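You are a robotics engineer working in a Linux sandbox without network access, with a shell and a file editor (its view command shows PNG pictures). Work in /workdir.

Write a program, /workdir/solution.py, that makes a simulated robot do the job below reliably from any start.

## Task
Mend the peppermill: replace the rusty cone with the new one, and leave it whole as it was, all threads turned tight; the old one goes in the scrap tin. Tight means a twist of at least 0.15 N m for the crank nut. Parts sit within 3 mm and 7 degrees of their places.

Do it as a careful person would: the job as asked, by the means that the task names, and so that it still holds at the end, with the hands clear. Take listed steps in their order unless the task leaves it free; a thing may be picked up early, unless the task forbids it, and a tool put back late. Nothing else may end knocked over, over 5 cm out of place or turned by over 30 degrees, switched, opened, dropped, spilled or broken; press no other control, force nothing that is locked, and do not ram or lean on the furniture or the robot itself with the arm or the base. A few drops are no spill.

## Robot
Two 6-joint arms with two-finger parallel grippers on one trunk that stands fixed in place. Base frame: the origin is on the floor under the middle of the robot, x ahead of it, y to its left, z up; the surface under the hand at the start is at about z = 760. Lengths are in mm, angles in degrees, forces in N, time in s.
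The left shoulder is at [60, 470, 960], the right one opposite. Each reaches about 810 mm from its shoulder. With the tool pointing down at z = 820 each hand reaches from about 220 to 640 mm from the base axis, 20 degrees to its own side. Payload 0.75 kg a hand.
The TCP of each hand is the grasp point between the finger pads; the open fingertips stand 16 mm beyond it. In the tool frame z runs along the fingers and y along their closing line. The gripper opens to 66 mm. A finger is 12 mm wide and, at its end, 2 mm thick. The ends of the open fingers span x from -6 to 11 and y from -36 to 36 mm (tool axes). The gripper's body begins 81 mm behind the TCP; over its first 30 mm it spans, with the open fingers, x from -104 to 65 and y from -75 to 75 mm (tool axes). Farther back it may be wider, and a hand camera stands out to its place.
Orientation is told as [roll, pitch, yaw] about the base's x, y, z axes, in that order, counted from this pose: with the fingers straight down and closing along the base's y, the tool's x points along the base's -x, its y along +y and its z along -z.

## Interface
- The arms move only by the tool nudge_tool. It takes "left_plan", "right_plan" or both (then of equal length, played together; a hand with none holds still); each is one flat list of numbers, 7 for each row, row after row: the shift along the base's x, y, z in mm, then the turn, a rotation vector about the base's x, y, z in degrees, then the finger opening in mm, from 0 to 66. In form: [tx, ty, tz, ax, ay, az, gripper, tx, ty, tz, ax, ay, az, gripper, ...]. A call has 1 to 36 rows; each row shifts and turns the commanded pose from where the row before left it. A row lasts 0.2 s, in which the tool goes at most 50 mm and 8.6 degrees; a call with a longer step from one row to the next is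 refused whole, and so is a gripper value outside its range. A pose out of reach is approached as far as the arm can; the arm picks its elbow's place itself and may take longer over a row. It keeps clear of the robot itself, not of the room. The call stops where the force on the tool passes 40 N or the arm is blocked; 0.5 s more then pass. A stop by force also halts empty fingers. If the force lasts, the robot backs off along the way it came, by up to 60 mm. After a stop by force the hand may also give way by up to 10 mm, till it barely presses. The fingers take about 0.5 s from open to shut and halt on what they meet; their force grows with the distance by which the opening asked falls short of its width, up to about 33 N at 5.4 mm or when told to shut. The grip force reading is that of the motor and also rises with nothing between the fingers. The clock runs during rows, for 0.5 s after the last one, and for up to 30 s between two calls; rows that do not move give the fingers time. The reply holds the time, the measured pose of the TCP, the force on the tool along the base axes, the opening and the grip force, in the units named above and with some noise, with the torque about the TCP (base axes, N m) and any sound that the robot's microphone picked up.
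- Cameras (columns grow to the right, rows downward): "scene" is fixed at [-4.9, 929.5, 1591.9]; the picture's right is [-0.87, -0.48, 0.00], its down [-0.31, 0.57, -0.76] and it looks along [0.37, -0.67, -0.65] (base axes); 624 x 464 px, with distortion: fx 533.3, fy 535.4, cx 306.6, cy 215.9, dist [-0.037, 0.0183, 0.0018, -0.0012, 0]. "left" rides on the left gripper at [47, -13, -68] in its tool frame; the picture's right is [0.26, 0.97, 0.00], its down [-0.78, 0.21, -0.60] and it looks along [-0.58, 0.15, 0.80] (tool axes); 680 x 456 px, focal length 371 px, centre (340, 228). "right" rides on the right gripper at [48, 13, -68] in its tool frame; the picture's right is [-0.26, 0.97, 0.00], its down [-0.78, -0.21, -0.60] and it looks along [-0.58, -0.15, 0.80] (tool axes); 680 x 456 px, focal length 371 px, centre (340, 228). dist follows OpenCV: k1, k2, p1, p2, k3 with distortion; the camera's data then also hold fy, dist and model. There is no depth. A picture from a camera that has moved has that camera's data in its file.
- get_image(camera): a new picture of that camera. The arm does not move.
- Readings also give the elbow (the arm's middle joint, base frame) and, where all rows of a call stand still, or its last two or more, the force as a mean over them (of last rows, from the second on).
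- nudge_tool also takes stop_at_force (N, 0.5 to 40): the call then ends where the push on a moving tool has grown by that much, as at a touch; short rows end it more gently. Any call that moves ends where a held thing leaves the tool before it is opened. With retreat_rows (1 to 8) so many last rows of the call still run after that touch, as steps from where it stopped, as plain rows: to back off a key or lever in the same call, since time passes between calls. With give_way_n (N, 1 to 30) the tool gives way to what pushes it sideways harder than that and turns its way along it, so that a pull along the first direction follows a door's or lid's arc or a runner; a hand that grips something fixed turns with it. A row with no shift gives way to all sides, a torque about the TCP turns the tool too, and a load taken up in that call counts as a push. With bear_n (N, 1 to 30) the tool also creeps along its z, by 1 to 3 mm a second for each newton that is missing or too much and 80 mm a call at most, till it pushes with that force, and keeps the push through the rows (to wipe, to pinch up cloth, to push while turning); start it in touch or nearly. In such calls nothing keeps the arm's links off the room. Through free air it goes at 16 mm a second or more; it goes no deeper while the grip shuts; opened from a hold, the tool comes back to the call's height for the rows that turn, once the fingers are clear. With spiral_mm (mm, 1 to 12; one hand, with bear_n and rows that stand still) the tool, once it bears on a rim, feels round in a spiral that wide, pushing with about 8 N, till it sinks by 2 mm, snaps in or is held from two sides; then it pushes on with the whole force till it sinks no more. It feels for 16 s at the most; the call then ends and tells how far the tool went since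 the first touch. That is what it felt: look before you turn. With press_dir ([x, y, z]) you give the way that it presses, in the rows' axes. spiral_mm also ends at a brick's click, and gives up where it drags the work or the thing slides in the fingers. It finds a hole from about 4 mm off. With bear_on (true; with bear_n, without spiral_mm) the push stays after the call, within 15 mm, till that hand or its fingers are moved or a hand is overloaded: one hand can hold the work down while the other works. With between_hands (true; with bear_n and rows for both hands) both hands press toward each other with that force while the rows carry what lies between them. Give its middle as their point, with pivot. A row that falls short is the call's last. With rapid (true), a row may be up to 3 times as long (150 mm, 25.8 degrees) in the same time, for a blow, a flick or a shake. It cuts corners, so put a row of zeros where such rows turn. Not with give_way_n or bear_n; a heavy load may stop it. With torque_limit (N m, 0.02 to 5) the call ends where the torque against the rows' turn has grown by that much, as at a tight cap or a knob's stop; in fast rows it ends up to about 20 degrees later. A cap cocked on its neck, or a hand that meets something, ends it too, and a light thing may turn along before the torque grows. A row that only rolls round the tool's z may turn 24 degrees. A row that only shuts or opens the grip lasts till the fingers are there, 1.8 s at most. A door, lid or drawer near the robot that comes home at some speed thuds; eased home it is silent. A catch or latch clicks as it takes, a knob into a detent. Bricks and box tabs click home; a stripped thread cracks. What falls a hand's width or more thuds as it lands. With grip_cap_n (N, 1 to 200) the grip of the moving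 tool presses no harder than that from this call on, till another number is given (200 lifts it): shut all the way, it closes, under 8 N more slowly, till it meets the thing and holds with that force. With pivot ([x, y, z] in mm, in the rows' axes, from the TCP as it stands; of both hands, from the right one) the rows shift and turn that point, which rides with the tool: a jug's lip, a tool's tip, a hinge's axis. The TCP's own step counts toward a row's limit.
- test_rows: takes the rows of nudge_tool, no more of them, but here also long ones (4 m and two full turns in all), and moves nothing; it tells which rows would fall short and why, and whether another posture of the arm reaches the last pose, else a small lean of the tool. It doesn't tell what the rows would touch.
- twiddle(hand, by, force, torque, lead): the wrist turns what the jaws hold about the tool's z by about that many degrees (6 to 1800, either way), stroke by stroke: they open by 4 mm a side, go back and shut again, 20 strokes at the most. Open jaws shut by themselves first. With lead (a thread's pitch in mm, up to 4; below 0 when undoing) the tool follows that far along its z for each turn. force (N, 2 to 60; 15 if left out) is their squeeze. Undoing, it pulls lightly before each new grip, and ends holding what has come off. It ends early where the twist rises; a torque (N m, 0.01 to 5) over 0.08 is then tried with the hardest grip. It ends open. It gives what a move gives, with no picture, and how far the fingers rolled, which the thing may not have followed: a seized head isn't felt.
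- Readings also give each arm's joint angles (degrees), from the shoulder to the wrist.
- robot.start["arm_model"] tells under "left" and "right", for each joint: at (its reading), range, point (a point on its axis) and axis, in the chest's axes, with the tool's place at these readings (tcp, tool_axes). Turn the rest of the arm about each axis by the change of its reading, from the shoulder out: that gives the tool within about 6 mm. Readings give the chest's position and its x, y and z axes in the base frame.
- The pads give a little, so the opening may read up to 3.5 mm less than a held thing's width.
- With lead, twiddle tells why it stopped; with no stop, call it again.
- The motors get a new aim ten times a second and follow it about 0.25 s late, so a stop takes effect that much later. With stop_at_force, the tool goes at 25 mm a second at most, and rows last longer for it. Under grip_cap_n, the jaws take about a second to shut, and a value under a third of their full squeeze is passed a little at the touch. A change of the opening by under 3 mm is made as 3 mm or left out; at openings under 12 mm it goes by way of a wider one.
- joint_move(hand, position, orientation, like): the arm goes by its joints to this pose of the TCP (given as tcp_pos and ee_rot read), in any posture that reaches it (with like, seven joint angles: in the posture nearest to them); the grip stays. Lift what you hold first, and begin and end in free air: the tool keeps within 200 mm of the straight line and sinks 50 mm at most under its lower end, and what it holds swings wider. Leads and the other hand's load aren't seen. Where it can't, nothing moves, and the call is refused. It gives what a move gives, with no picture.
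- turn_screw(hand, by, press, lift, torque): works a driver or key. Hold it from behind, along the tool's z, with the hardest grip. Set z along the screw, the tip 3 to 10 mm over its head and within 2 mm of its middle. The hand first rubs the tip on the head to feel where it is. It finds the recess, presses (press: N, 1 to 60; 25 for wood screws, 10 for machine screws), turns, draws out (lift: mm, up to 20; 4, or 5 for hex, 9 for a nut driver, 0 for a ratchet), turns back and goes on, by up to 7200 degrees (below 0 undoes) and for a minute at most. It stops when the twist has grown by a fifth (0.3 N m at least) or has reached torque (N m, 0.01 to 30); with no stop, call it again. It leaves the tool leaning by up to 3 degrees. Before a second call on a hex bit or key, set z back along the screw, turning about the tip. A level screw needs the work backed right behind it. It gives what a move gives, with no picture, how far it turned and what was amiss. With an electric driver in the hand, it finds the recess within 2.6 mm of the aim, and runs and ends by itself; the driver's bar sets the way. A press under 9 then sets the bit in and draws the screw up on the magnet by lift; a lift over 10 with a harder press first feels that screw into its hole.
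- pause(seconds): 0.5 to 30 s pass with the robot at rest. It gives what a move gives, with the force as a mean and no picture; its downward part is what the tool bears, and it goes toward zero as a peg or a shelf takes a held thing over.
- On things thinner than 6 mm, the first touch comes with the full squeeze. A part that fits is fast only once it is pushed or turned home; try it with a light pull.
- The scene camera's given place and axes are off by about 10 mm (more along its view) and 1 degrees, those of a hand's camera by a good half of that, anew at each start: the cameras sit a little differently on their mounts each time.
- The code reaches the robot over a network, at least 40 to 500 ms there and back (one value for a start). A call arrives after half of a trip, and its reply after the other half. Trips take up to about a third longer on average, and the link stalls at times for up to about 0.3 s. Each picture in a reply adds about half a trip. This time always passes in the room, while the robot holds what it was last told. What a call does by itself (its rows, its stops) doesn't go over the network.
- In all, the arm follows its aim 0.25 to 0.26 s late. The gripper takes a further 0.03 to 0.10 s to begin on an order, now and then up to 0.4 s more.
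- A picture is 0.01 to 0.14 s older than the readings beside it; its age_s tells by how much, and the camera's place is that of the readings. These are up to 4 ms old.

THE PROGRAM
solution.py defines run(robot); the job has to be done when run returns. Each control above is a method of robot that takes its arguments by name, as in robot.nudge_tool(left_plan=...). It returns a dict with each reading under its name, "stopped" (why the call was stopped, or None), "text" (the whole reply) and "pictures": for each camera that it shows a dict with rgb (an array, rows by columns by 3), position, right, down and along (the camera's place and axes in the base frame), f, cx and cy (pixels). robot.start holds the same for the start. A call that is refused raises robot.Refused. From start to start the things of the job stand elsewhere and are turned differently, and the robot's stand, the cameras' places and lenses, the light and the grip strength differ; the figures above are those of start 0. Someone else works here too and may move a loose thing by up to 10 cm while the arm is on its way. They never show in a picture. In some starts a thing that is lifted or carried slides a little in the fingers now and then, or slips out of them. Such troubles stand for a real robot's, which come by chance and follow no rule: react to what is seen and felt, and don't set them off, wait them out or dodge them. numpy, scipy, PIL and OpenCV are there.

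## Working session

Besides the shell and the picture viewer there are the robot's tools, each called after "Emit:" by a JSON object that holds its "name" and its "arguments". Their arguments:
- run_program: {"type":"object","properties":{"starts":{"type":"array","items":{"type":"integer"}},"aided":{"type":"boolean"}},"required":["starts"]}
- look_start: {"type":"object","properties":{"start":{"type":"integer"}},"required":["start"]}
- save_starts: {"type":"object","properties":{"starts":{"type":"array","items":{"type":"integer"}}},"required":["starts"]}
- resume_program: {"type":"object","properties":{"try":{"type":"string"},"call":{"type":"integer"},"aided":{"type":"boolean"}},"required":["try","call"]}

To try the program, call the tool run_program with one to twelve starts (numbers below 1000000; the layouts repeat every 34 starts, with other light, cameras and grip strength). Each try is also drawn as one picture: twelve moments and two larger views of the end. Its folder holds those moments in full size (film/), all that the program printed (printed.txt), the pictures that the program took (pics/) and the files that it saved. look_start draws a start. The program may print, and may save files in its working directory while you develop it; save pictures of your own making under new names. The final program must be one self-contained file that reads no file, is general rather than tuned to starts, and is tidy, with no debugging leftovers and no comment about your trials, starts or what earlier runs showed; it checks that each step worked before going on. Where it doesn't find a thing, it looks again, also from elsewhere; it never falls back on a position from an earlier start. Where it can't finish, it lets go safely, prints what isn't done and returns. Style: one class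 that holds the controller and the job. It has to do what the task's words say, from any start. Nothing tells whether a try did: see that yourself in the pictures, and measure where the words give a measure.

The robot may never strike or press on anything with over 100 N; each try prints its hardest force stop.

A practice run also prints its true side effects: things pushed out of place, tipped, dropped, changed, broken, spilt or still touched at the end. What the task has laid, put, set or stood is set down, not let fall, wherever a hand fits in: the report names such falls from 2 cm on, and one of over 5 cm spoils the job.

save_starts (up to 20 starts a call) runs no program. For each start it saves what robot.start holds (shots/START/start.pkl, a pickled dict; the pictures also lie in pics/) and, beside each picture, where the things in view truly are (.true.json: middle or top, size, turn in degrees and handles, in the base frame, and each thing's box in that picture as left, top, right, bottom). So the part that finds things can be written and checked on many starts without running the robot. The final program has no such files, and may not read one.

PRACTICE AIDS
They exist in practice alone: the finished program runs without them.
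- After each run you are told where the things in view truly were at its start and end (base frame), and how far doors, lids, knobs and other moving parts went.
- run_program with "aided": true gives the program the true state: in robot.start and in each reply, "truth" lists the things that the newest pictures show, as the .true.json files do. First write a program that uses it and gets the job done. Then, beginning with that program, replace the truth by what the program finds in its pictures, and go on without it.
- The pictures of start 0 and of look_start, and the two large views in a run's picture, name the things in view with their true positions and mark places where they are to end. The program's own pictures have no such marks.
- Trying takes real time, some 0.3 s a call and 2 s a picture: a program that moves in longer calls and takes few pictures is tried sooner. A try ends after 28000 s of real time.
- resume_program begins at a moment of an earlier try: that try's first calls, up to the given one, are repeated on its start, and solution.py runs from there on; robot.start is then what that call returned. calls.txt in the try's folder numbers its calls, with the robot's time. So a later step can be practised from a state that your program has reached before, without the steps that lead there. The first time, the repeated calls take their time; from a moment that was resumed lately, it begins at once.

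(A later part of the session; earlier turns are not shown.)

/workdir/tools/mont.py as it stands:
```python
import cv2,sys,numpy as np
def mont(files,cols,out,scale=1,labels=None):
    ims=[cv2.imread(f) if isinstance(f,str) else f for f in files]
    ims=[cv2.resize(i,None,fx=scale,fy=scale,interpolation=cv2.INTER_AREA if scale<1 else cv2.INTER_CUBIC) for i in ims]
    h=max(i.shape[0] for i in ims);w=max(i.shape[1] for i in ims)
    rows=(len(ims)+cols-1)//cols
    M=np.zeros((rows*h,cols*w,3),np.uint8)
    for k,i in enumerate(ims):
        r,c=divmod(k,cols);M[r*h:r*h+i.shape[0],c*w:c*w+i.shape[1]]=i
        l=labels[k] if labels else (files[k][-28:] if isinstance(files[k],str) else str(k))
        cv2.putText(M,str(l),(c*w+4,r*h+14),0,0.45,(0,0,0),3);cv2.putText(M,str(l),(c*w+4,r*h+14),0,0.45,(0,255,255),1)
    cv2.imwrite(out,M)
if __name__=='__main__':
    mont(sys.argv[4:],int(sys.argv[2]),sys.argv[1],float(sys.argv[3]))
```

```bash
cd /workdir; ls runs/005_start1; python3 -c "
import pickle,numpy as np
L=pickle.load(open('runs/005_start1/log.pkl','rb'))
for l in L[1:26]: print(l['tag'],l['t'],l['cp'],np.round(l['left_tcp_pos']-l['cp'],1),l['left_ee_rot'],l['left_joint angles'],l['left_ft_force'])
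"
```

```text
calls.txt
film
film.png
log.pkl
pics
printed.txt
solution.py
go 4.0 [ 410.  128. 1010.] [-3.6  0.6 -2.2] [0.1, 0.2, 0.0] [44.5, 26.6, 0.0, 62.3, 0.1, 91.4, 44.5] [-7.8, 7.0, -3.8]
pause 5.2 [ 410.  128. 1010.] [-2.9  0.  -2.1] [0.1, 0.2, 0.0] [44.5, 26.7, 0.0, 62.0, 0.1, 91.5, 44.5] [-8.0, 7.2, -2.9]
pause 7.0 [ 410.  128. 1010.] [-2.7 -0.1 -2. ] [0.1, 0.2, 0.0] [44.5, 26.8, 0.0, 62.0, 0.1, 91.5, 44.5] [-7.8, 5.6, -3.4]
pause 10.7 [ 410.  128. 1010.] [-2.4 -0.2 -1.9] [0.0, 0.1, 0.0] [44.5, 26.8, 0.0, 61.9, 0.1, 91.5, 44.5] [-5.0, 5.2, -2.7]
ax0 11.7 [ 411.5  128.  1010. ] [-3.1 -0.9 -2. ] [0.1, 0.2, -0.1] [44.5, 27.0, 0.0, 61.5, 0.1, 91.7, 44.4] [-7.3, 7.7, -3.6]
ax0 12.6 [ 413.  128. 1010.] [-2.7 -0.9 -1.9] [0.1, 0.2, -0.1] [44.4, 27.4, 0.0, 61.0, 0.1, 91.9, 44.3] [-9.4, 7.2, -4.2]
ax0 13.6 [ 414.5  128.  1010. ] [-3.8 -1.2 -2.2] [0.1, 0.2, -0.1] [44.4, 27.6, 0.0, 60.7, 0.1, 92.0, 44.2] [-8.8, 7.4, -3.2]
ax0 14.5 [ 416.  128. 1010.] [-3.  -1.  -1.3] [0.1, 0.2, -0.1] [44.1, 27.9, 0.0, 59.9, 0.1, 92.4, 44.1] [-9.0, 7.4, -3.3]
ax0 15.4 [ 417.5  128.  1010. ] [-3.2  0.1 -1.4] [0.1, 0.2, 0.0] [43.9, 28.0, 0.0, 59.8, 0.1, 92.5, 43.8] [-9.0, 7.3, -3.8]
ax0 16.4 [ 419.  128. 1010.] [-3.7 -0.4 -2.1] [0.1, 0.2, -0.1] [43.9, 28.3, 0.0, 59.4, 0.1, 92.6, 43.8] [-7.8, 7.5, -2.9]
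ax0 17.3 [ 417.5  128.  1010. ] [-2.1 -0.3 -2. ] [0.1, 0.2, -0.1] [43.9, 28.3, 0.0, 59.4, 0.1, 92.6, 43.8] [-3.9, 3.5, -1.3]
ax0 18.2 [ 416.  128. 1010.] [-0.5 -0.3 -2. ] [0.1, 0.2, -0.1] [43.9, 28.3, 0.0, 59.4, 0.1, 92.6, 43.8] [-1.5, 0.6, -0.1]
ax0 19.1 [ 414.5  128.  1010. ] [ 1.   0.1 -4.5] [0.2, 0.3, -0.1] [43.9, 28.3, 0.0, 59.9, 0.1, 92.2, 43.8] [6.6, -4.8, 2.7]
ax0 20.0 [ 413.  128. 1010.] [ 1.5  0.7 -6.4] [0.4, 0.5, -0.1] [43.9, 28.3, 0.0, 60.3, 0.1, 92.1, 43.8] [8.2, -6.2, 2.5]
ax0 21.0 [ 411.5  128.  1010. ] [ 2.5  0.5 -7.5] [0.5, 0.6, -0.1] [43.9, 28.3, 0.0, 60.5, 0.1, 92.0, 43.8] [7.8, -6.7, 2.9]
ax0 21.9 [ 410.  128. 1010.] [ 2.6  0.6 -9.8] [0.7, 0.8, -0.2] [44.0, 28.2, 0.0, 61.1, 0.1, 91.7, 43.8] [8.9, -8.7, 1.9]
ax0 23.0 [ 408.5  128.  1010. ] [  2.8   0.2 -10. ] [0.7, 0.8, -0.2] [44.2, 28.1, 0.0, 61.3, 0.1, 91.7, 43.9] [9.8, -9.3, 2.4]
ax0 23.9 [ 407.  128. 1010.] [ 3.   0.6 -9.4] [0.6, 0.7, -0.2] [44.2, 27.8, 0.0, 61.7, 0.1, 91.5, 44.0] [10.2, -8.3, 2.9]
pause 26.6 [ 407.  128. 1010.] [ 2.7  0.6 -9.2] [0.6, 0.7, -0.2] [44.3, 27.7, 0.0, 61.8, 0.1, 91.5, 44.0] [7.0, -6.2, 1.8]
ax1 27.6 [ 407.   129.5 1010. ] [ 1.5  0.2 -9. ] [0.6, 0.7, -0.2] [44.3, 27.3, 0.0, 62.4, 0.1, 91.3, 44.0] [9.6, -8.9, 2.7]
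ax1 28.5 [ 407.  131. 1010.] [ 1.  -0.8 -9.7] [0.7, 0.8, -0.2] [44.3, 27.1, 0.0, 62.8, 0.1, 91.1, 44.0] [8.8, -9.6, 2.4]
ax1 29.5 [ 407.   132.5 1010. ] [ 0.3 -1.6 -9.3] [0.7, 0.8, -0.2] [44.3, 26.9, 0.0, 63.1, 0.1, 91.0, 44.0] [9.5, -8.9, 2.3]
ax1 30.4 [ 407.  134. 1010.] [-0.6 -2.1 -8.7] [0.6, 0.7, -0.2] [44.3, 26.6, 0.0, 63.6, 0.1, 90.9, 44.0] [8.6, -8.7, 1.1]
ax1 31.4 [ 407.   135.5 1010. ] [-1.1 -2.9 -9.3] [0.7, 0.8, -0.2] [44.3, 26.4, 0.0, 63.9, 0.1, 90.7, 44.0] [9.0, -9.2, 3.0]
ax1 32.3 [ 407.  137. 1010.] [-0.7 -2.  -8.9] [0.7, 0.8, 0.0] [44.0, 26.1, 0.0, 64.3, 0.1, 90.6, 43.9] [8.7, -9.3, 2.7]
```

```bash
cd /workdir; cat > tools/dev.py <<'E'
import numpy as np, pickle, json, cv2
from scipy.spatial.transform import Rotation as Rot
class D:
    def __init__(s,robot):
        s.r=robot; s.last=robot.start; s.log=[]
        s.g={h:robot.start[h+'_finger_gap'] for h in('left','right')}
        s.g={h:min(66,v) for h,v in s.g.items()}
        s.cp={h:s.pos(h) for h in s.g}; s.cr={h:s.rot(h) for h in s.g}
        s.T={}; s.tr(robot.start); s.n=0
    def tr(s,r):
        for t in r.get('truth',[]): s.T[t['name']]=t
    def pos(s,h): return np.array(s.last[h+'_tcp_pos'])
    def rot(s,h): return Rot.from_euler('xyz',s.last[h+'_ee_rot'],degrees=True)
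    def rec(s,h,tag):
        s.tr(s.last)
        s.log.append(dict(tag=tag,h=h,cp=s.cp[h].copy(),cr=s.cr[h].as_euler('xyz',degrees=True),**{k:v for k,v in s.last.items() if k not in('pictures',)}))
        print(tag,s.last['t'],np.round(s.pos(h),1),'err',np.round(s.pos(h)-s.cp[h],1),np.round((s.rot(h)*s.cr[h].inv()).as_rotvec(degrees=True),1),s.last[h+'_ft_force'],s.last[h+'_finger_gap'],s.last['stopped'])
    def go(s,h,p,rpy,g=None,tag='go',step=30,**k):
        if g is not None: s.g[h]=g
        R=rpy if isinstance(rpy,Rot) else Rot.from_euler('xyz',rpy,degrees=True)
        d=np.array(p)-s.cp[h]; a=(R*s.cr[h].inv()).as_rotvec(degrees=True)
        n=int(max(1,np.ceil(np.linalg.norm(d)/step),np.ceil(np.linalg.norm(a)/7)))
        s.last=s.r.nudge_tool(**{h+'_plan':[float(x) for x in [*d/n,*a/n,s.g[h]]*n]},**k)
        s.cp[h]=np.array(p,float);s.cr[h]=R
        s.rec(h,tag)
    def grip(s,h,g,**k):
        s.g[h]=g
        s.last=s.r.nudge_tool(**{h+'_plan':[0,0,0,0,0,0,g]*3},**k); s.rec(h,'grip')
    def pause(s,h,t):
        s.last=s.r.pause(seconds=t); s.rec(h,'pause')
    def pic(s,c,tag=''):
        r=s.r.get_image(camera=c); s.tr(r); p=r['pictures'][c]
        name='p%02d_%s%s'%(s.n,c,tag); s.n+=1
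        cv2.imwrite(name+'.png',p['rgb'][:,:,::-1])
        pickle.dump(dict(pic={k:v for k,v in p.items() if k!='rgb'},last={k:v for k,v in s.last.items() if k!='pictures'},truth=dict(s.T)),open(name+'.pkl','wb'))
        return p
    def save(s): pickle.dump(s.log,open('log.pkl','wb'))
E
cat tools/dev.py - > solution.py <<'E'
def run(robot):
    d=D(robot)
    m=np.array(d.T['brass hopper']['centre']); m[2]=0
    d.go('right',[300,-300,1066],[0,0,0])
    L='left'
    def view(yaw,back,z,pitch=0,side=0):
        c,s=np.cos(np.radians(yaw)),np.sin(np.radians(yaw))
        d.go(L,m+[-back*c-side*s,-back*s+side*c,z],[0,pitch,yaw]); d.pause(L,0.5); d.pic(L)
    view(0,60,1050);view(0,20,1000);view(0,0,990)
    view(-45,0,1000);view(-45,60,1000);view(-90,0,1000);view(-90,70,1000);view(-135,30,1000)
    view(-90,100,1000);view(-90,100,930);view(-90,110,900,-20);view(-45,110,900,-20);view(0,110,900,-20);view(0,110,930,0);view(0,110,1000,0)
    view(45,60,1000);view(45,0,1000);view(0,20,1000)
    d.go(L,[330,200,1000],[0,0,-90]);d.go(L,[330,470,900],[0,0,-90])
    d.go(L,[420,200,1100],[0,-20,0])
    for g in(66,45,24,12,0):
        d.grip(L,g); d.pic(L,'_g%d'%g)
    d.save()
E
```

```text
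(no output)
```

Emit:
{"name": "run_program", "arguments": {"starts": [1,2,3], "aided": true}}

```text
start 1: the program ran to its end; ended at 81 s after 68 calls; force stops 0; side effects: none; picture: runs/006_start1/film.png
truly, at the start (base frame, mm): peppermill middle [404.0, 128.0, 851.0], turned -84.0 degrees; new cone middle [467.0, 307.0, 789.0], turned 153.0 degrees; brass hopper middle [410.0, 128.0, 868.0], turned -84.0 degrees; hopper lid middle [410.0, 128.0, 906.0], turned -84.0 degrees; mill crank middle [413.0, 95.0, 938.0], turned -84.0 degrees; crank nut middle [410.0, 128.0, 940.0], turned -84.0 degrees; scrap top [465.0, -164.0, 764.0], turned -102.0 degrees; spares board middle [445.0, 308.0, 771.0], turned -115.0 degrees; scrap tin middle [465.0, -164.0, 772.0], turned -102.0 degrees
truly, at the end (base frame, mm): peppermill middle [404.0, 128.0, 851.0], turned -84.0 degrees; new cone middle [467.0, 307.0, 789.0], turned 153.0 degrees; brass hopper middle [410.0, 128.0, 868.0], turned -84.0 degrees; hopper lid middle [410.0, 128.0, 906.0], turned -84.0 degrees; mill crank middle [413.0, 95.0, 938.0], turned -84.0 degrees; crank nut middle [410.0, 128.0, 940.0], turned -84.0 degrees; scrap top [465.0, -164.0, 764.0], turned -102.0 degrees; spares board middle [445.0, 308.0, 771.0], turned -115.0 degrees; scrap tin middle [465.0, -164.0, 772.0], turned -102.0 degrees; peppermill leaflet middle [708.0, 115.0, 893.0], turned -88.0 degrees
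.4, -5.1, 0.7] 66.0 None
go 33.2 [409.4 226.9 933.8] err [-0.6 -1.1  3.8] [-0.2  1.6 -0.3] [-0.1, -1.5, 3.0] 66.0 None
pause 34.4 [409.5 227.  932.9] err [-0.5 -1.   2.9] [-0.2  1.6 -0.3] [-0.2, -0.9, 3.1] 66.0 None
go 36.1 [407.7 238.8 895.1] err [-2.3  0.8 -4.9] [ 0.7  2.5 -0.4] [8.3, -3.0, -1.7] 66.0 None
pause 37.3 [407.2 237.9 895.5] err [-2.8 -0.1 -4.5] [ 0.4  2.4 -0.3] [6.5, -4.1, -1.4] 66.0 None
go 39.9 [331.5 206.5 897.8] err [-0.7  0.7 -2.2] [-0.4  1.1 -0.8] [4.8, -4.0, -2.0] 66.0 None
pause 41.1 [331.4 206.9 898. ] err [-0.8  1.1 -2. ] [-0.4  1.1 -0.6] [5.6, -3.9, -1.2] 66.0 None
go 43.8 [298.4 133.6 899.6] err [-1.6  5.6 -0.4] [ 0.1 -0.1 -0.3] [-1.7, 5.5, -0.3] 66.0 None
pause 45.0 [298.7 133.4 900. ] err [-1.3  5.4  0. ] [ 0.2 -0.1 -0. ] [-1.9, 5.7, -1.1] 66.0 None
go 46.7 [298.7 131.  929.4] err [-1.3  3.  -0.6] [ 0.3 -0.7  0.2] [-4.1, 6.4, 0.1] 66.0 None
pause 47.9 [298.2 130.5 929.7] err [-1.8  2.5 -0.3] [ 0.2 -0.5  0.2] [-5.2, 5.9, -1.3] 66.0 None
go 49.7 [298.9 129.8 990.1] err [-1.1  1.8 -9.9] [1.2 0.2 0.3] [0.1, -0.2, -3.7] 66.0 None
pause 51.0 [298.9 129.9 990.7] err [-1.1  1.9 -9.3] [1.2 0.2 0.3] [0.5, -0.9, -3.2] 66.0 None
go 53.5 [364.3  85.8 997.8] err [-3.3  0.2 -2.2] [ 1.1 -0.3 -0.5] [-6.5, 8.4, -2.2] 66.0 None
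pause 54.7 [364.7  85.4 997.9] err [-2.9 -0.2 -2.1] [ 1.1 -0.4 -0.4] [-4.7, 6.1, -2.3] 66.0 None
go 56.5 [410.6 126.6 993.5] err [ 0.6 -1.4 -6.5] [ 1.1 -0.1  0.4] [6.4, -6.3, 2.2] 66.0 None
pause 57.8 [410.4 126.6 993.4] err [ 0.4 -1.4 -6.6] [ 1.1 -0.1  0.3] [4.8, -6.2, 2.3] 66.0 None
go 60.2 [392.3 126.9 990.8] err [ 2.3 -1.1 -9.2] [0.5 0.7 0.7] [8.8, -8.6, 2.0] 66.0 None
pause 61.5 [392.  126.8 990.9] err [ 2.  -1.2 -9.1] [0.4 0.7 0.5] [8.2, -8.6, 1.0] 66.0 None
go 65.2 [329.7 196.7 996.7] err [-0.3 -3.3 -3.3] [0.5 2.2 0.6] [6.8, -6.3, 0.8] 66.0 None
go 67.9 [329.1 467.1 905.3] err [-0.9 -2.9  5.3] [-0.8  1.4  0.2] [0.4, -1.2, 3.5] 66.0 None
go 71.5 [ 418.1  199.6 1096.2] err [-1.9 -0.4 -3.8] [-0.1  0.4 -0.6] [-5.8, 5.2, -4.5] 66.0 None
grip 72.8 [ 418.6  199.6 1097. ] err [-1.4 -0.4 -3. ] [-0.1  0.3 -0.4] [-4.9, 6.1, -4.4] 66.0 None
grip 74.9 [ 419.9  198.6 1097.4] err [-0.1 -1.4 -2.6] [-0.2  0.1 -0.2] [1.8, -0.8, 1.0] 45.1 None
grip 76.9 [ 419.4  199.  1097.3] err [-0.6 -1.  -2.7] [-0.1  0.3 -0.1] [-4.8, 5.0, -3.0] 24.0 None
grip 78.7 [ 419.7  198.9 1097.5] err [-0.3 -1.1 -2.5] [-0.1  0.2 -0.2] [-0.8, 0.2, -0.2] 12.0 None
grip 80.6 [ 419.1  199.3 1097.1] err [-0.9 -0.7 -2.9] [ 0.   0.4 -0.1] [-5.6, 5.1, -4.1] 0.0 None

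start 2: the program ran to its end; ended at 88 s after 68 calls; force stops 0; side effects: none; picture: runs/006_start2/film.png
truly, at the start (base frame, mm): peppermill middle [469.0, 76.0, 851.0], turned -99.0 degrees; new cone middle [538.0, 358.0, 789.0], turned -33.0 degrees; brass hopper middle [475.0, 75.0, 868.0], turned -99.0 degrees; hopper lid middle [475.0, 75.0, 906.0], turned -99.0 degrees; mill crank middle [469.0, 42.0, 938.0], turned -99.0 degrees; crank nut middle [475.0, 75.0, 940.0], turned -99.0 degrees; scrap top [507.0, -222.0, 764.0], turned -91.0 degrees; scrap tin middle [507.0, -222.0, 772.0], turned -91.0 degrees; spares board middle [518.0, 311.0, 771.0], turned -72.0 degrees
truly, at the end (base frame, mm): peppermill middle [469.0, 76.0, 851.0], turned -99.0 degrees; new cone middle [538.0, 358.0, 789.0], turned -33.0 degrees; brass hopper middle [475.0, 75.0, 868.0], turned -99.0 degrees; hopper lid middle [475.0, 75.0, 906.0], turned -99.0 degrees; mill crank middle [469.0, 42.0, 938.0], turned -99.0 degrees; crank nut middle [475.0, 75.0, 940.0], turned -99.0 degrees; scrap top [507.0, -222.0, 764.0], turned -91.0 degrees; spares board middle [518.0, 311.0, 771.0], turned -72.0 degrees; scrap tin middle [507.0, -222.0, 772.0], turned -91.0 degrees
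.1, 2.8] 66.0 None
pause 37.6 [447.8 182.  933.9] err [-27.2   7.    3.9] [-0.4  1.2 22.1] [2.1, -2.2, 2.9] 66.0 None
go 39.5 [447.3 193.2 894.8] err [-27.7   8.2  -5.2] [ 0.8  9.8 21.1] [9.0, -6.0, -1.3] 66.0 None
pause 40.8 [447.1 192.3 895.1] err [-27.9   7.3  -4.9] [ 0.5  9.9 21.1] [8.4, -5.0, -1.3] 66.0 None
go 43.5 [371.5 162.6 898.2] err [-25.7   9.8  -1.8] [-5.5  6.1 21. ] [7.1, -5.2, -0.5] 66.0 None
pause 44.9 [371.5 162.6 898.2] err [-25.7   9.8  -1.8] [-5.5  6.  21.2] [7.0, -5.6, -1.2] 66.0 None
go 47.5 [336.5  87.9 901.1] err [-28.5  12.9   1.1] [-6.8 -0.3 20.7] [-3.4, 7.3, 0.6] 66.0 None
pause 48.9 [336.9  87.8 901.1] err [-28.1  12.8   1.1] [-6.8 -0.4 21. ] [-3.1, 7.4, 0.3] 66.0 None
go 50.8 [336.2  86.2 931.5] err [-28.8  11.2   1.5] [ 0.7 -0.8 22.5] [-6.0, 9.2, -0.7] 66.0 None
pause 52.2 [336.1  85.7 932. ] err [-28.9  10.7   2. ] [ 0.6 -0.7 22.5] [-6.5, 8.0, -0.4] 66.0 None
go 54.2 [337.9  83.9 987.9] err [-27.1   8.9 -12.1] [ 2.  -0.1 22.7] [-0.4, 0.3, -4.1] 66.0 None
pause 55.5 [338.   83.6 989.9] err [-27.    8.6 -10.1] [ 1.8 -0.2 22.7] [-1.5, 0.8, -4.4] 66.0 None
go 58.2 [404.1  40.  997. ] err [-28.5   7.4  -3. ] [ 2.1 -0.2 21.7] [-5.3, 7.7, -1.5] 66.0 None
pause 59.5 [405.   39.3 999.9] err [-27.6   6.7  -0.1] [ 1.7 -0.5 21.8] [-4.0, 6.1, -1.0] 66.0 None
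go 61.3 [451.   81.4 988.1] err [-24.    6.4 -11.9] [ 2.5  0.1 23. ] [11.9, -12.8, 3.0] 66.0 None
pause 62.5 [450.9  81.4 988.2] err [-24.1   6.4 -11.8] [ 2.5  0.1 22.9] [10.6, -11.0, 1.9] 66.0 None
go 65.4 [431.5  82.  989.3] err [-23.5   7.  -10.7] [ 1.2 -0.1 23.1] [13.4, -14.9, 4.2] 66.0 None
pause 66.7 [431.3  82.1 989.6] err [-23.7   7.1 -10.4] [ 1.2 -0.1 22.8] [12.7, -14.0, 4.4] 66.0 None
go 70.6 [ 305.6  206.3 1001.6] err [-24.4   6.3   1.6] [ 0.1  1.4 23.1] [6.0, -6.1, 1.3] 66.0 None
go 73.6 [304.  476.4 910.1] err [-26.    6.4  10.1] [-1.   0.8 22.8] [1.3, -0.7, 3.1] 66.0 None
go 77.3 [ 392.2  207.7 1099.8] err [-27.8   7.7  -0.2] [-7.3 -0.  20.6] [-5.6, 6.1, -4.5] 66.0 None
grip 78.7 [ 392.9  207.7 1100.4] err [-27.1   7.7   0.4] [-7.2 -0.2 20.7] [-5.6, 5.7, -4.8] 66.0 None
grip 80.8 [ 393.   207.8 1101.2] err [-27.    7.8   1.2] [-7.  -0.  20.9] [-5.4, 6.4, -5.3] 45.0 None
grip 82.9 [ 394.5  206.8 1102. ] err [-25.5   6.8   2. ] [-7.4 -0.4 21.2] [-0.3, 1.9, -0.3] 23.9 None
grip 85.1 [ 394.4  206.9 1102. ] err [-25.6   6.9   2. ] [-7.3 -0.3 21.2] [-3.0, 3.6, -2.2] 12.0 None
grip 87.3 [ 394.2  207.  1102. ] err [-25.8   7.    2. ] [-7.3 -0.3 21.2] [-2.8, 4.1, -3.3] 0.0 None

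start 3: the program ran to its end; ended at 69 s after 68 calls; force stops 0; side effects: none; picture: runs/006_start3/film.png
truly, at the start (base frame, mm): peppermill middle [359.0, 61.0, 851.0], turned -65.0 degrees; new cone middle [350.0, 351.0, 789.0], turned -43.0 degrees; brass hopper middle [365.0, 64.0, 868.0], turned -65.0 degrees; hopper lid middle [365.0, 64.0, 906.0], turned -65.0 degrees; mill crank middle [379.0, 34.0, 938.0], turned -65.0 degrees; crank nut middle [365.0, 64.0, 940.0], turned -65.0 degrees; scrap top [416.0, -183.0, 764.0], turned -79.0 degrees; scrap tin middle [416.0, -183.0, 772.0], turned -79.0 degrees; spares board middle [400.0, 316.0, 771.0], turned -84.0 degrees
truly, at the end (base frame, mm): peppermill middle [359.0, 61.0, 851.0], turned -65.0 degrees; new cone middle [350.0, 351.0, 789.0], turned -43.0 degrees; brass hopper middle [365.0, 64.0, 868.0], turned -65.0 degrees; hopper lid middle [365.0, 64.0, 906.0], turned -65.0 degrees; mill crank middle [379.0, 34.0, 938.0], turned -65.0 degrees; crank nut middle [365.0, 64.0, 940.0], turned -65.0 degrees; scrap top [416.0, -183.0, 764.0], turned -79.0 degrees; scrap tin middle [416.0, -183.0, 772.0], turned -79.0 degrees; spares board middle [400.0, 316.0, 771.0], turned -84.0 degrees; peppermill leaflet middle [656.0, 98.0, 893.0], turned -94.0 degrees
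66.0 None
go 28.6 [361.9 164.7 934.7] err [-3.1  0.7  4.7] [-0.3  1.4 -0.1] [-0.2, -0.8, 2.5] 66.0 None
pause 29.7 [361.7 164.8 934. ] err [-3.3  0.8  4. ] [-0.3  1.4 -0.1] [-0.6, -1.3, 2.7] 66.0 None
go 31.1 [361.  176.6 895.8] err [-4.   2.6 -4.2] [ 1.   2.4 -0.6] [5.9, -5.6, -1.2] 66.0 None
pause 32.2 [360.5 176.3 895.8] err [-4.5  2.3 -4.2] [ 0.6  2.5 -0.4] [6.0, -5.3, -2.0] 66.0 None
go 34.4 [286.5 146.4 898.3] err [-0.7  4.6 -1.7] [ 0.1  1.3 -0.4] [5.0, -5.3, -1.0] 66.0 None
pause 35.5 [286.7 146.8 898.3] err [-0.5  5.  -1.7] [ 0.2  1.2 -0.4] [4.9, -6.1, -1.6] 66.0 None
go 37.6 [255.1  71.1 901. ] err [0.1 7.1 1. ] [ 0.1 -0.1 -0.4] [-1.7, 7.0, 0.1] 66.0 None
pause 38.7 [255.4  70.7 901.1] err [0.4 6.7 1.1] [ 0.2 -0.1 -0.1] [-1.6, 7.5, 0.6] 66.0 None
go 40.1 [252.   68.6 930.3] err [-3.   4.6  0.3] [-0.1 -0.6 -0. ] [-4.2, 6.9, -0.6] 66.0 None
pause 41.1 [251.3  68.4 930.6] err [-3.7  4.4  0.6] [-0.2 -0.3 -0. ] [-3.9, 6.2, -1.2] 66.0 None
go 42.5 [252.8  65.7 989.9] err [ -2.2   1.7 -10.1] [ 1.2  0.4 -0.1] [-0.1, -1.7, -4.1] 66.0 None
pause 43.6 [252.8  65.8 991. ] err [-2.2  1.8 -9. ] [ 1.2  0.4 -0.1] [-0.7, -0.5, -4.1] 66.0 None
go 45.8 [318.9  22.3 998.2] err [-3.7  0.7 -1.8] [ 0.8 -0.6 -0.9] [-7.0, 11.1, -3.3] 66.0 None
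pause 46.9 [319.2  22.1 998.3] err [-3.4  0.5 -1.7] [ 0.8 -0.6 -0.8] [-6.2, 10.7, -3.4] 66.0 None
go 48.0 [364.6  62.2 988.9] err [ -0.4  -1.8 -11.1] [1.6 0.  0.4] [7.3, -11.6, 2.0] 66.0 None
pause 49.1 [364.6  62.3 989. ] err [ -0.4  -1.7 -11. ] [1.6 0.  0.3] [6.3, -10.3, 1.8] 66.0 None
go 51.3 [348.   64.8 990. ] err [  3.    0.8 -10. ] [0.7 0.5 0.7] [6.5, -10.5, 0.3] 66.0 None
pause 52.4 [347.8  64.8 990.2] err [ 2.8  0.8 -9.8] [0.7 0.5 0.6] [7.4, -10.3, 1.0] 66.0 None
go 55.8 [328.7 198.5 997.4] err [-1.3 -1.5 -2.6] [0.6 2.3 0.1] [5.9, -7.1, 1.6] 66.0 None
go 58.4 [327.3 468.9 906.6] err [-2.7 -1.1  6.6] [-0.6  1.5  0.2] [-0.8, -0.8, 3.3] 66.0 None
go 61.8 [ 418.5  203.7 1097.5] err [-1.5  3.7 -2.5] [-0.1  0.5 -0.6] [-4.2, 5.0, -4.0] 66.0 None
grip 63.0 [ 419.2  203.5 1098.1] err [-0.8  3.5 -1.9] [-0.1  0.4 -0.4] [-5.5, 5.0, -4.2] 66.0 None
grip 64.5 [ 419.   202.3 1098.3] err [-1.   2.3 -1.7] [-0.4  0.5 -0.5] [-2.6, 3.0, -2.1] 45.0 None
grip 66.1 [ 419.7  203.3 1098.4] err [-0.3  3.3 -1.6] [-0.2  0.3  0. ] [-2.7, 3.5, -1.5] 24.1 None
grip 67.7 [ 419.3  203.  1098.3] err [-0.7  3.  -1.7] [-0.2  0.5  0. ] [-5.6, 5.0, -2.8] 12.0 None
grip 69.2 [ 419.9  203.6 1098.6] err [-0.1  3.6 -1.4] [-0.1  0.3  0.1] [-3.4, 4.0, -3.3] 0.0 None
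```

```bash
cd /workdir; python3 -c "
import pickle,numpy as np
L=pickle.load(open('runs/006_start2/log.pkl','rb'))
for l in L[1:20]:
    if l['tag']=='go':
        print(l['t'],l['cp'].round(),l['cr'].round(),np.round(l['left_tcp_pos']-l['cp'],1),l['left_ee_rot'],l['left_joint angles'],l['stopped'])
        x=[t for t in l['text'].split('\n') if not t.startswith(('left_','right_','chest','t:','left joints'))]
        if x: print('     ',x)
"; python3 tools/mont.py v/a.png 5 0.55 runs/006_start1/p*.png
```

```text
4.2 [ 415.   75. 1050.] [0. 0. 0.] [-3.  -0.1 -4.9] [0.5, 0.6, 0.0] [48.3, 45.4, 0.0, 21.7, 0.2, 113.7, 48.3] None
7.5 [ 455.   75. 1000.] [0. 0. 0.] [-2.5  1.  -3.5] [0.2, 0.4, 0.2] [45.1, 54.8, 0.0, 13.3, 0.2, 112.4, 45.3] None
10.3 [475.  75. 990.] [0. 0. 0.] [-21.8   0.3   8. ] [-0.1, 0.1, 0.2] [45.0, 55.0, 0.0, 12.6, 0.2, 112.4, 45.3] None
      ['left hand out of reach, approached as far as the arm can: row 1 (row 1: the arm is stretched; short by 22.0 mm and 0.0 degrees)']
14.0 [ 475.   75. 1000.] [  0.   0. -45.] [-23.8   1.4  -3.1] [-0.2, 0.8, -25.4] [45.0, 54.1, 0.0, 14.6, 0.5, 112.1, 19.8] None
      ['left hand out of reach, approached as far as the arm can: row 5 (row 5: the arm is stretched; short by 3.0 mm and 6.0 degrees)']
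17.2 [ 433.  117. 1000.] [  0.   0. -45.] [-23.    0.9  -6.3] [-0.1, 1.1, -25.4] [45.0, 29.5, 0.0, 60.2, 0.4, 91.3, 19.6] None
21.4 [ 475.   75. 1000.] [  0.   0. -90.] [-26.4   3.7  -2.6] [-1.6, 0.9, -69.1] [44.8, 52.5, 0.0, 17.6, 1.2, 111.4, -23.9] None
24.6 [ 475.  145. 1000.] [  0.   0. -90.] [-23.4   1.1  -8.1] [-1.9, 1.0, -69.1] [39.1, 33.4, 0.0, 53.9, 1.1, 94.6, -29.9] None
28.7 [ 496.   96. 1000.] [   0.    0. -135.] [-25.3   8.9  -0.4] [-2.3, -0.6, -111.7] [41.1, 53.9, 0.0, 14.5, 1.4, 113.7, -70.1] None
      ['left hand out of reach, approached as far as the arm can: row 7 (row 7: the arm is stretched; short by 3.0 mm and 2.0 degrees)']
32.9 [ 475.  175. 1000.] [  0.   0. -90.] [-24.8   5.6  -6.6] [-2.0, 0.8, -68.2] [36.1, 27.7, 0.0, 63.3, 1.2, 90.8, -32.1] None
36.2 [475. 175. 930.] [  0.   0. -90.] [-26.7   6.7   5.2] [-1.3, -0.2, -67.9] [36.1, 27.6, 0.0, 74.5, 1.2, 78.4, -32.1] None
```

View /workdir/v/a.png

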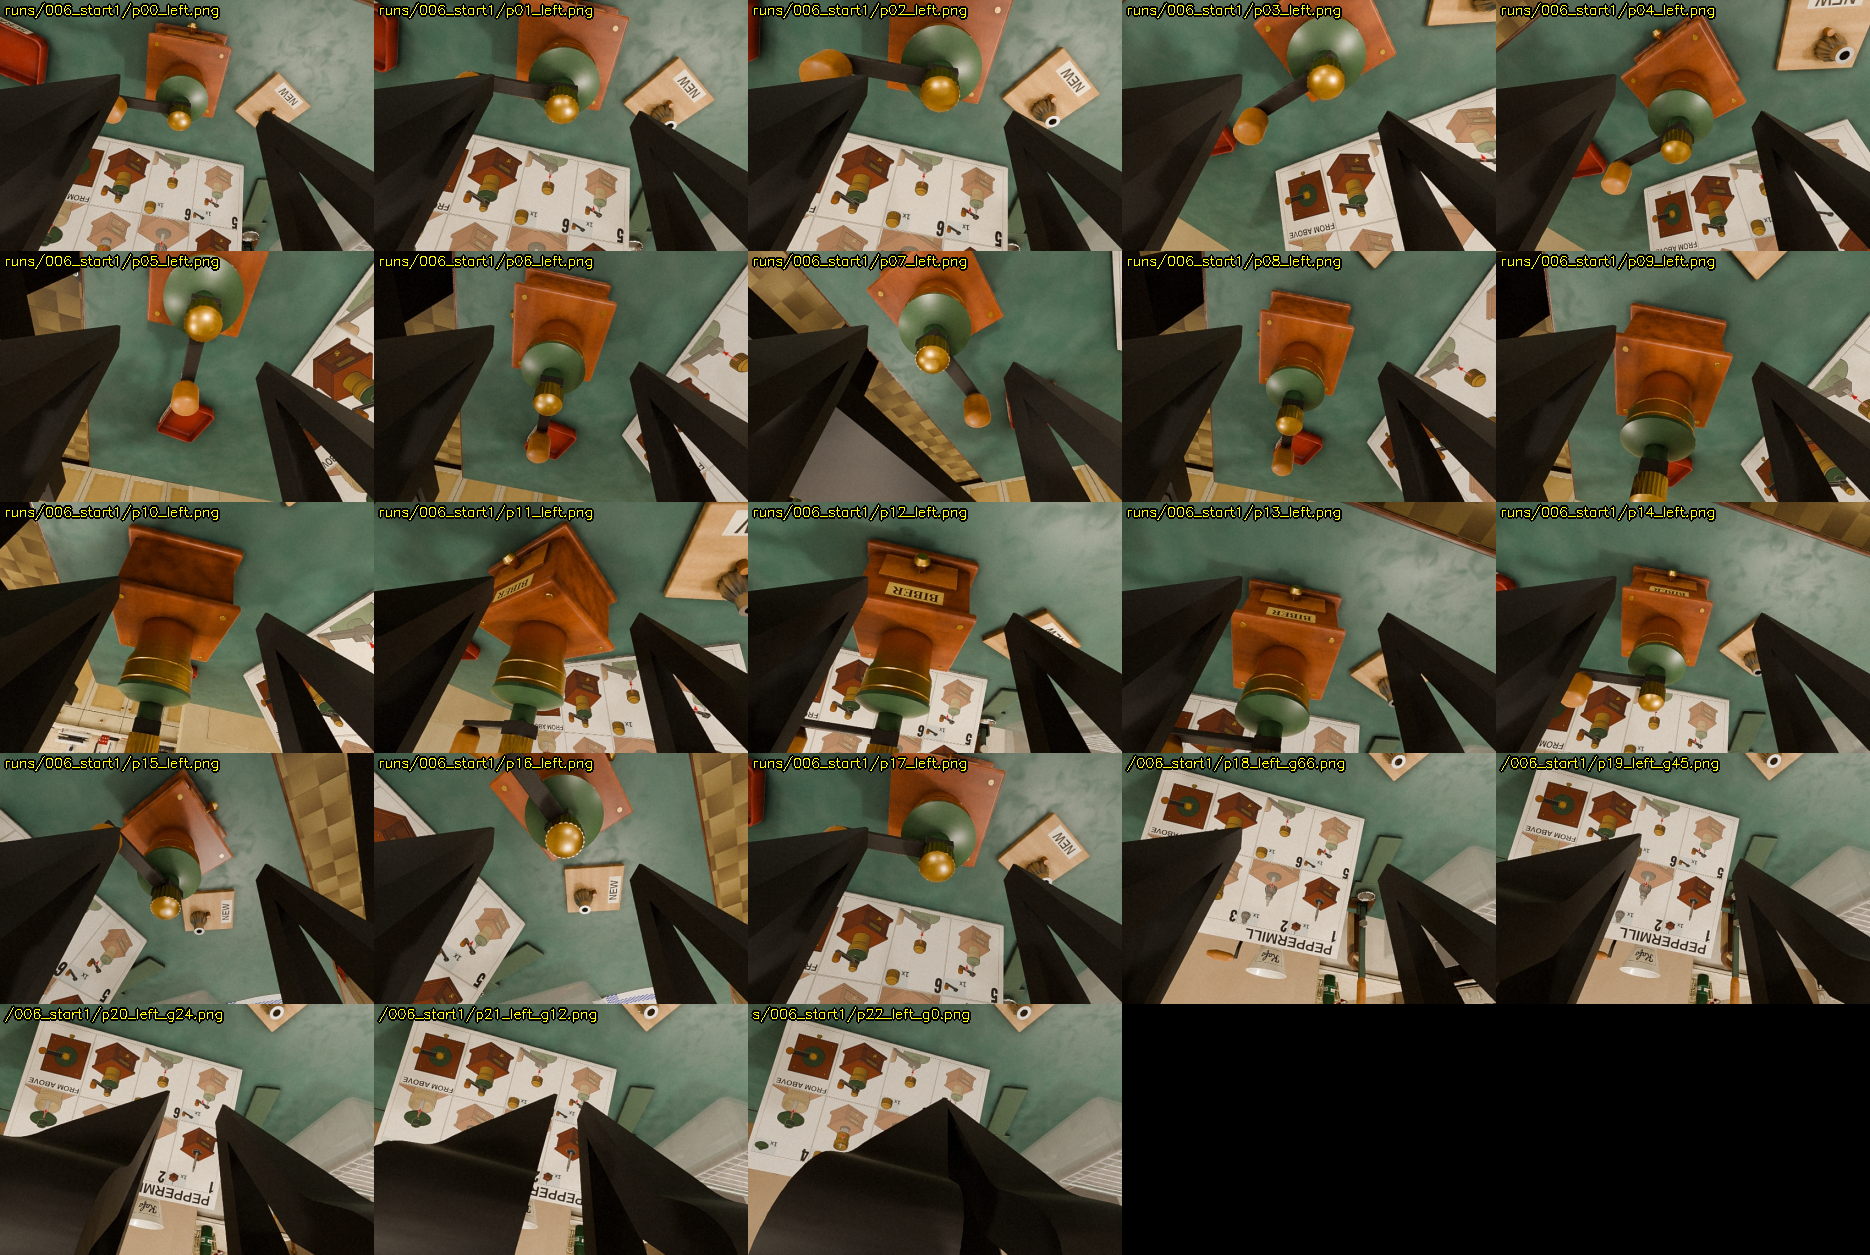

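```bash
cd /workdir
python3 - <<'E'
import pickle,numpy as np,cv2,sys
sys.path.insert(0,'tools')
from mont import mont
from scipy.spatial.transform import Rotation as Rot
R0=np.diag([-1.,1,-1])
for s in range(0,34,4):
    d=pickle.load(open(f'shots/{s}/start.pkl','rb'))
    o=[]
    for h in('left','right'):
        p=d['pictures'][h];R=Rot.from_euler('xyz',d[h+'_ee_rot'],degrees=True).as_matrix()@R0
        o+=[p['rgb'].shape,p['f'],p['cx'],p['cy'],p.get('dist'),(R.T@(p['position']-d[h+'_tcp_pos'])).round(1),(R.T@p['along']).round(3)]
    print(s,*o)
ims=[pickle.load(open(f'shots/{s}/start.pkl','rb'))['pictures']['left']['rgb'][:,:,::-1] for s in(2,7,14)]+[cv2.imread(f'runs/006_start1/p{k}_left_g{g}.png') for k,g in((18,66),(19,45),(20,24))]
mont([(255*(i/255.)**.5).astype(np.uint8) for i in ims],3,'v/a.png',1)
E
```

```text
0 (456, 680, 3) 370.7 340.0 228.0 None [ 47.3 -12.9 -68.2] [-0.576  0.153  0.803] (456, 680, 3) 370.7 340.0 228.0 None [ 47.3  12.6 -67.7] [-0.578 -0.153  0.802]
4 (456, 680, 3) 370.7 340.0 228.0 None [ 48.2 -12.1 -68. ] [-0.577  0.153  0.803] (456, 680, 3) 370.7 340.0 228.0 None [ 47.3  12.2 -68. ] [-0.577 -0.151  0.803]
8 (456, 680, 3) 370.7 340.0 228.0 None [ 48.1 -12.5 -68.1] [-0.576  0.152  0.803] (456, 680, 3) 370.7 340.0 228.0 None [ 47.6  12.2 -68.1] [-0.577 -0.154  0.802]
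12 (456, 680, 3) 370.7 340.0 228.0 None [ 47.6 -13.1 -68. ] [-0.578  0.153  0.802] (456, 680, 3) 370.7 340.0 228.0 None [ 48.2  13.2 -67.1] [-0.578 -0.153  0.801]
16 (456, 680, 3) 370.7 340.0 228.0 None [ 47.6 -13.4 -68. ] [-0.577  0.151  0.803] (456, 680, 3) 370.7 340.0 228.0 None [ 47.3  13.  -68.1] [-0.575 -0.155  0.803]
20 (456, 680, 3) 370.7 340.0 228.0 None [ 47.1 -12.1 -68. ] [-0.578  0.151  0.802] (456, 680, 3) 370.7 340.0 228.0 None [ 48.   12.5 -68. ] [-0.577 -0.154  0.802]
24 (456, 680, 3) 370.7 340.0 228.0 None [ 47.6 -13.  -68.3] [-0.577  0.152  0.802] (456, 680, 3) 370.7 340.0 228.0 None [ 47.2  12.7 -67.7] [-0.578 -0.153  0.802]
28 (456, 680, 3) 370.7 340.0 228.0 None [ 47.4 -12.2 -67.8] [-0.577  0.153  0.802] (456, 680, 3) 370.7 340.0 228.0 None [ 47.6  12.3 -67.9] [-0.578 -0.153  0.802]
32 (456, 680, 3) 370.7 340.0 228.0 None [ 46.9 -12.5 -68.1] [-0.578  0.153  0.802] (456, 680, 3) 370.7 340.0 228.0 None [ 47.5  13.  -67.6] [-0.578 -0.153  0.801]
```

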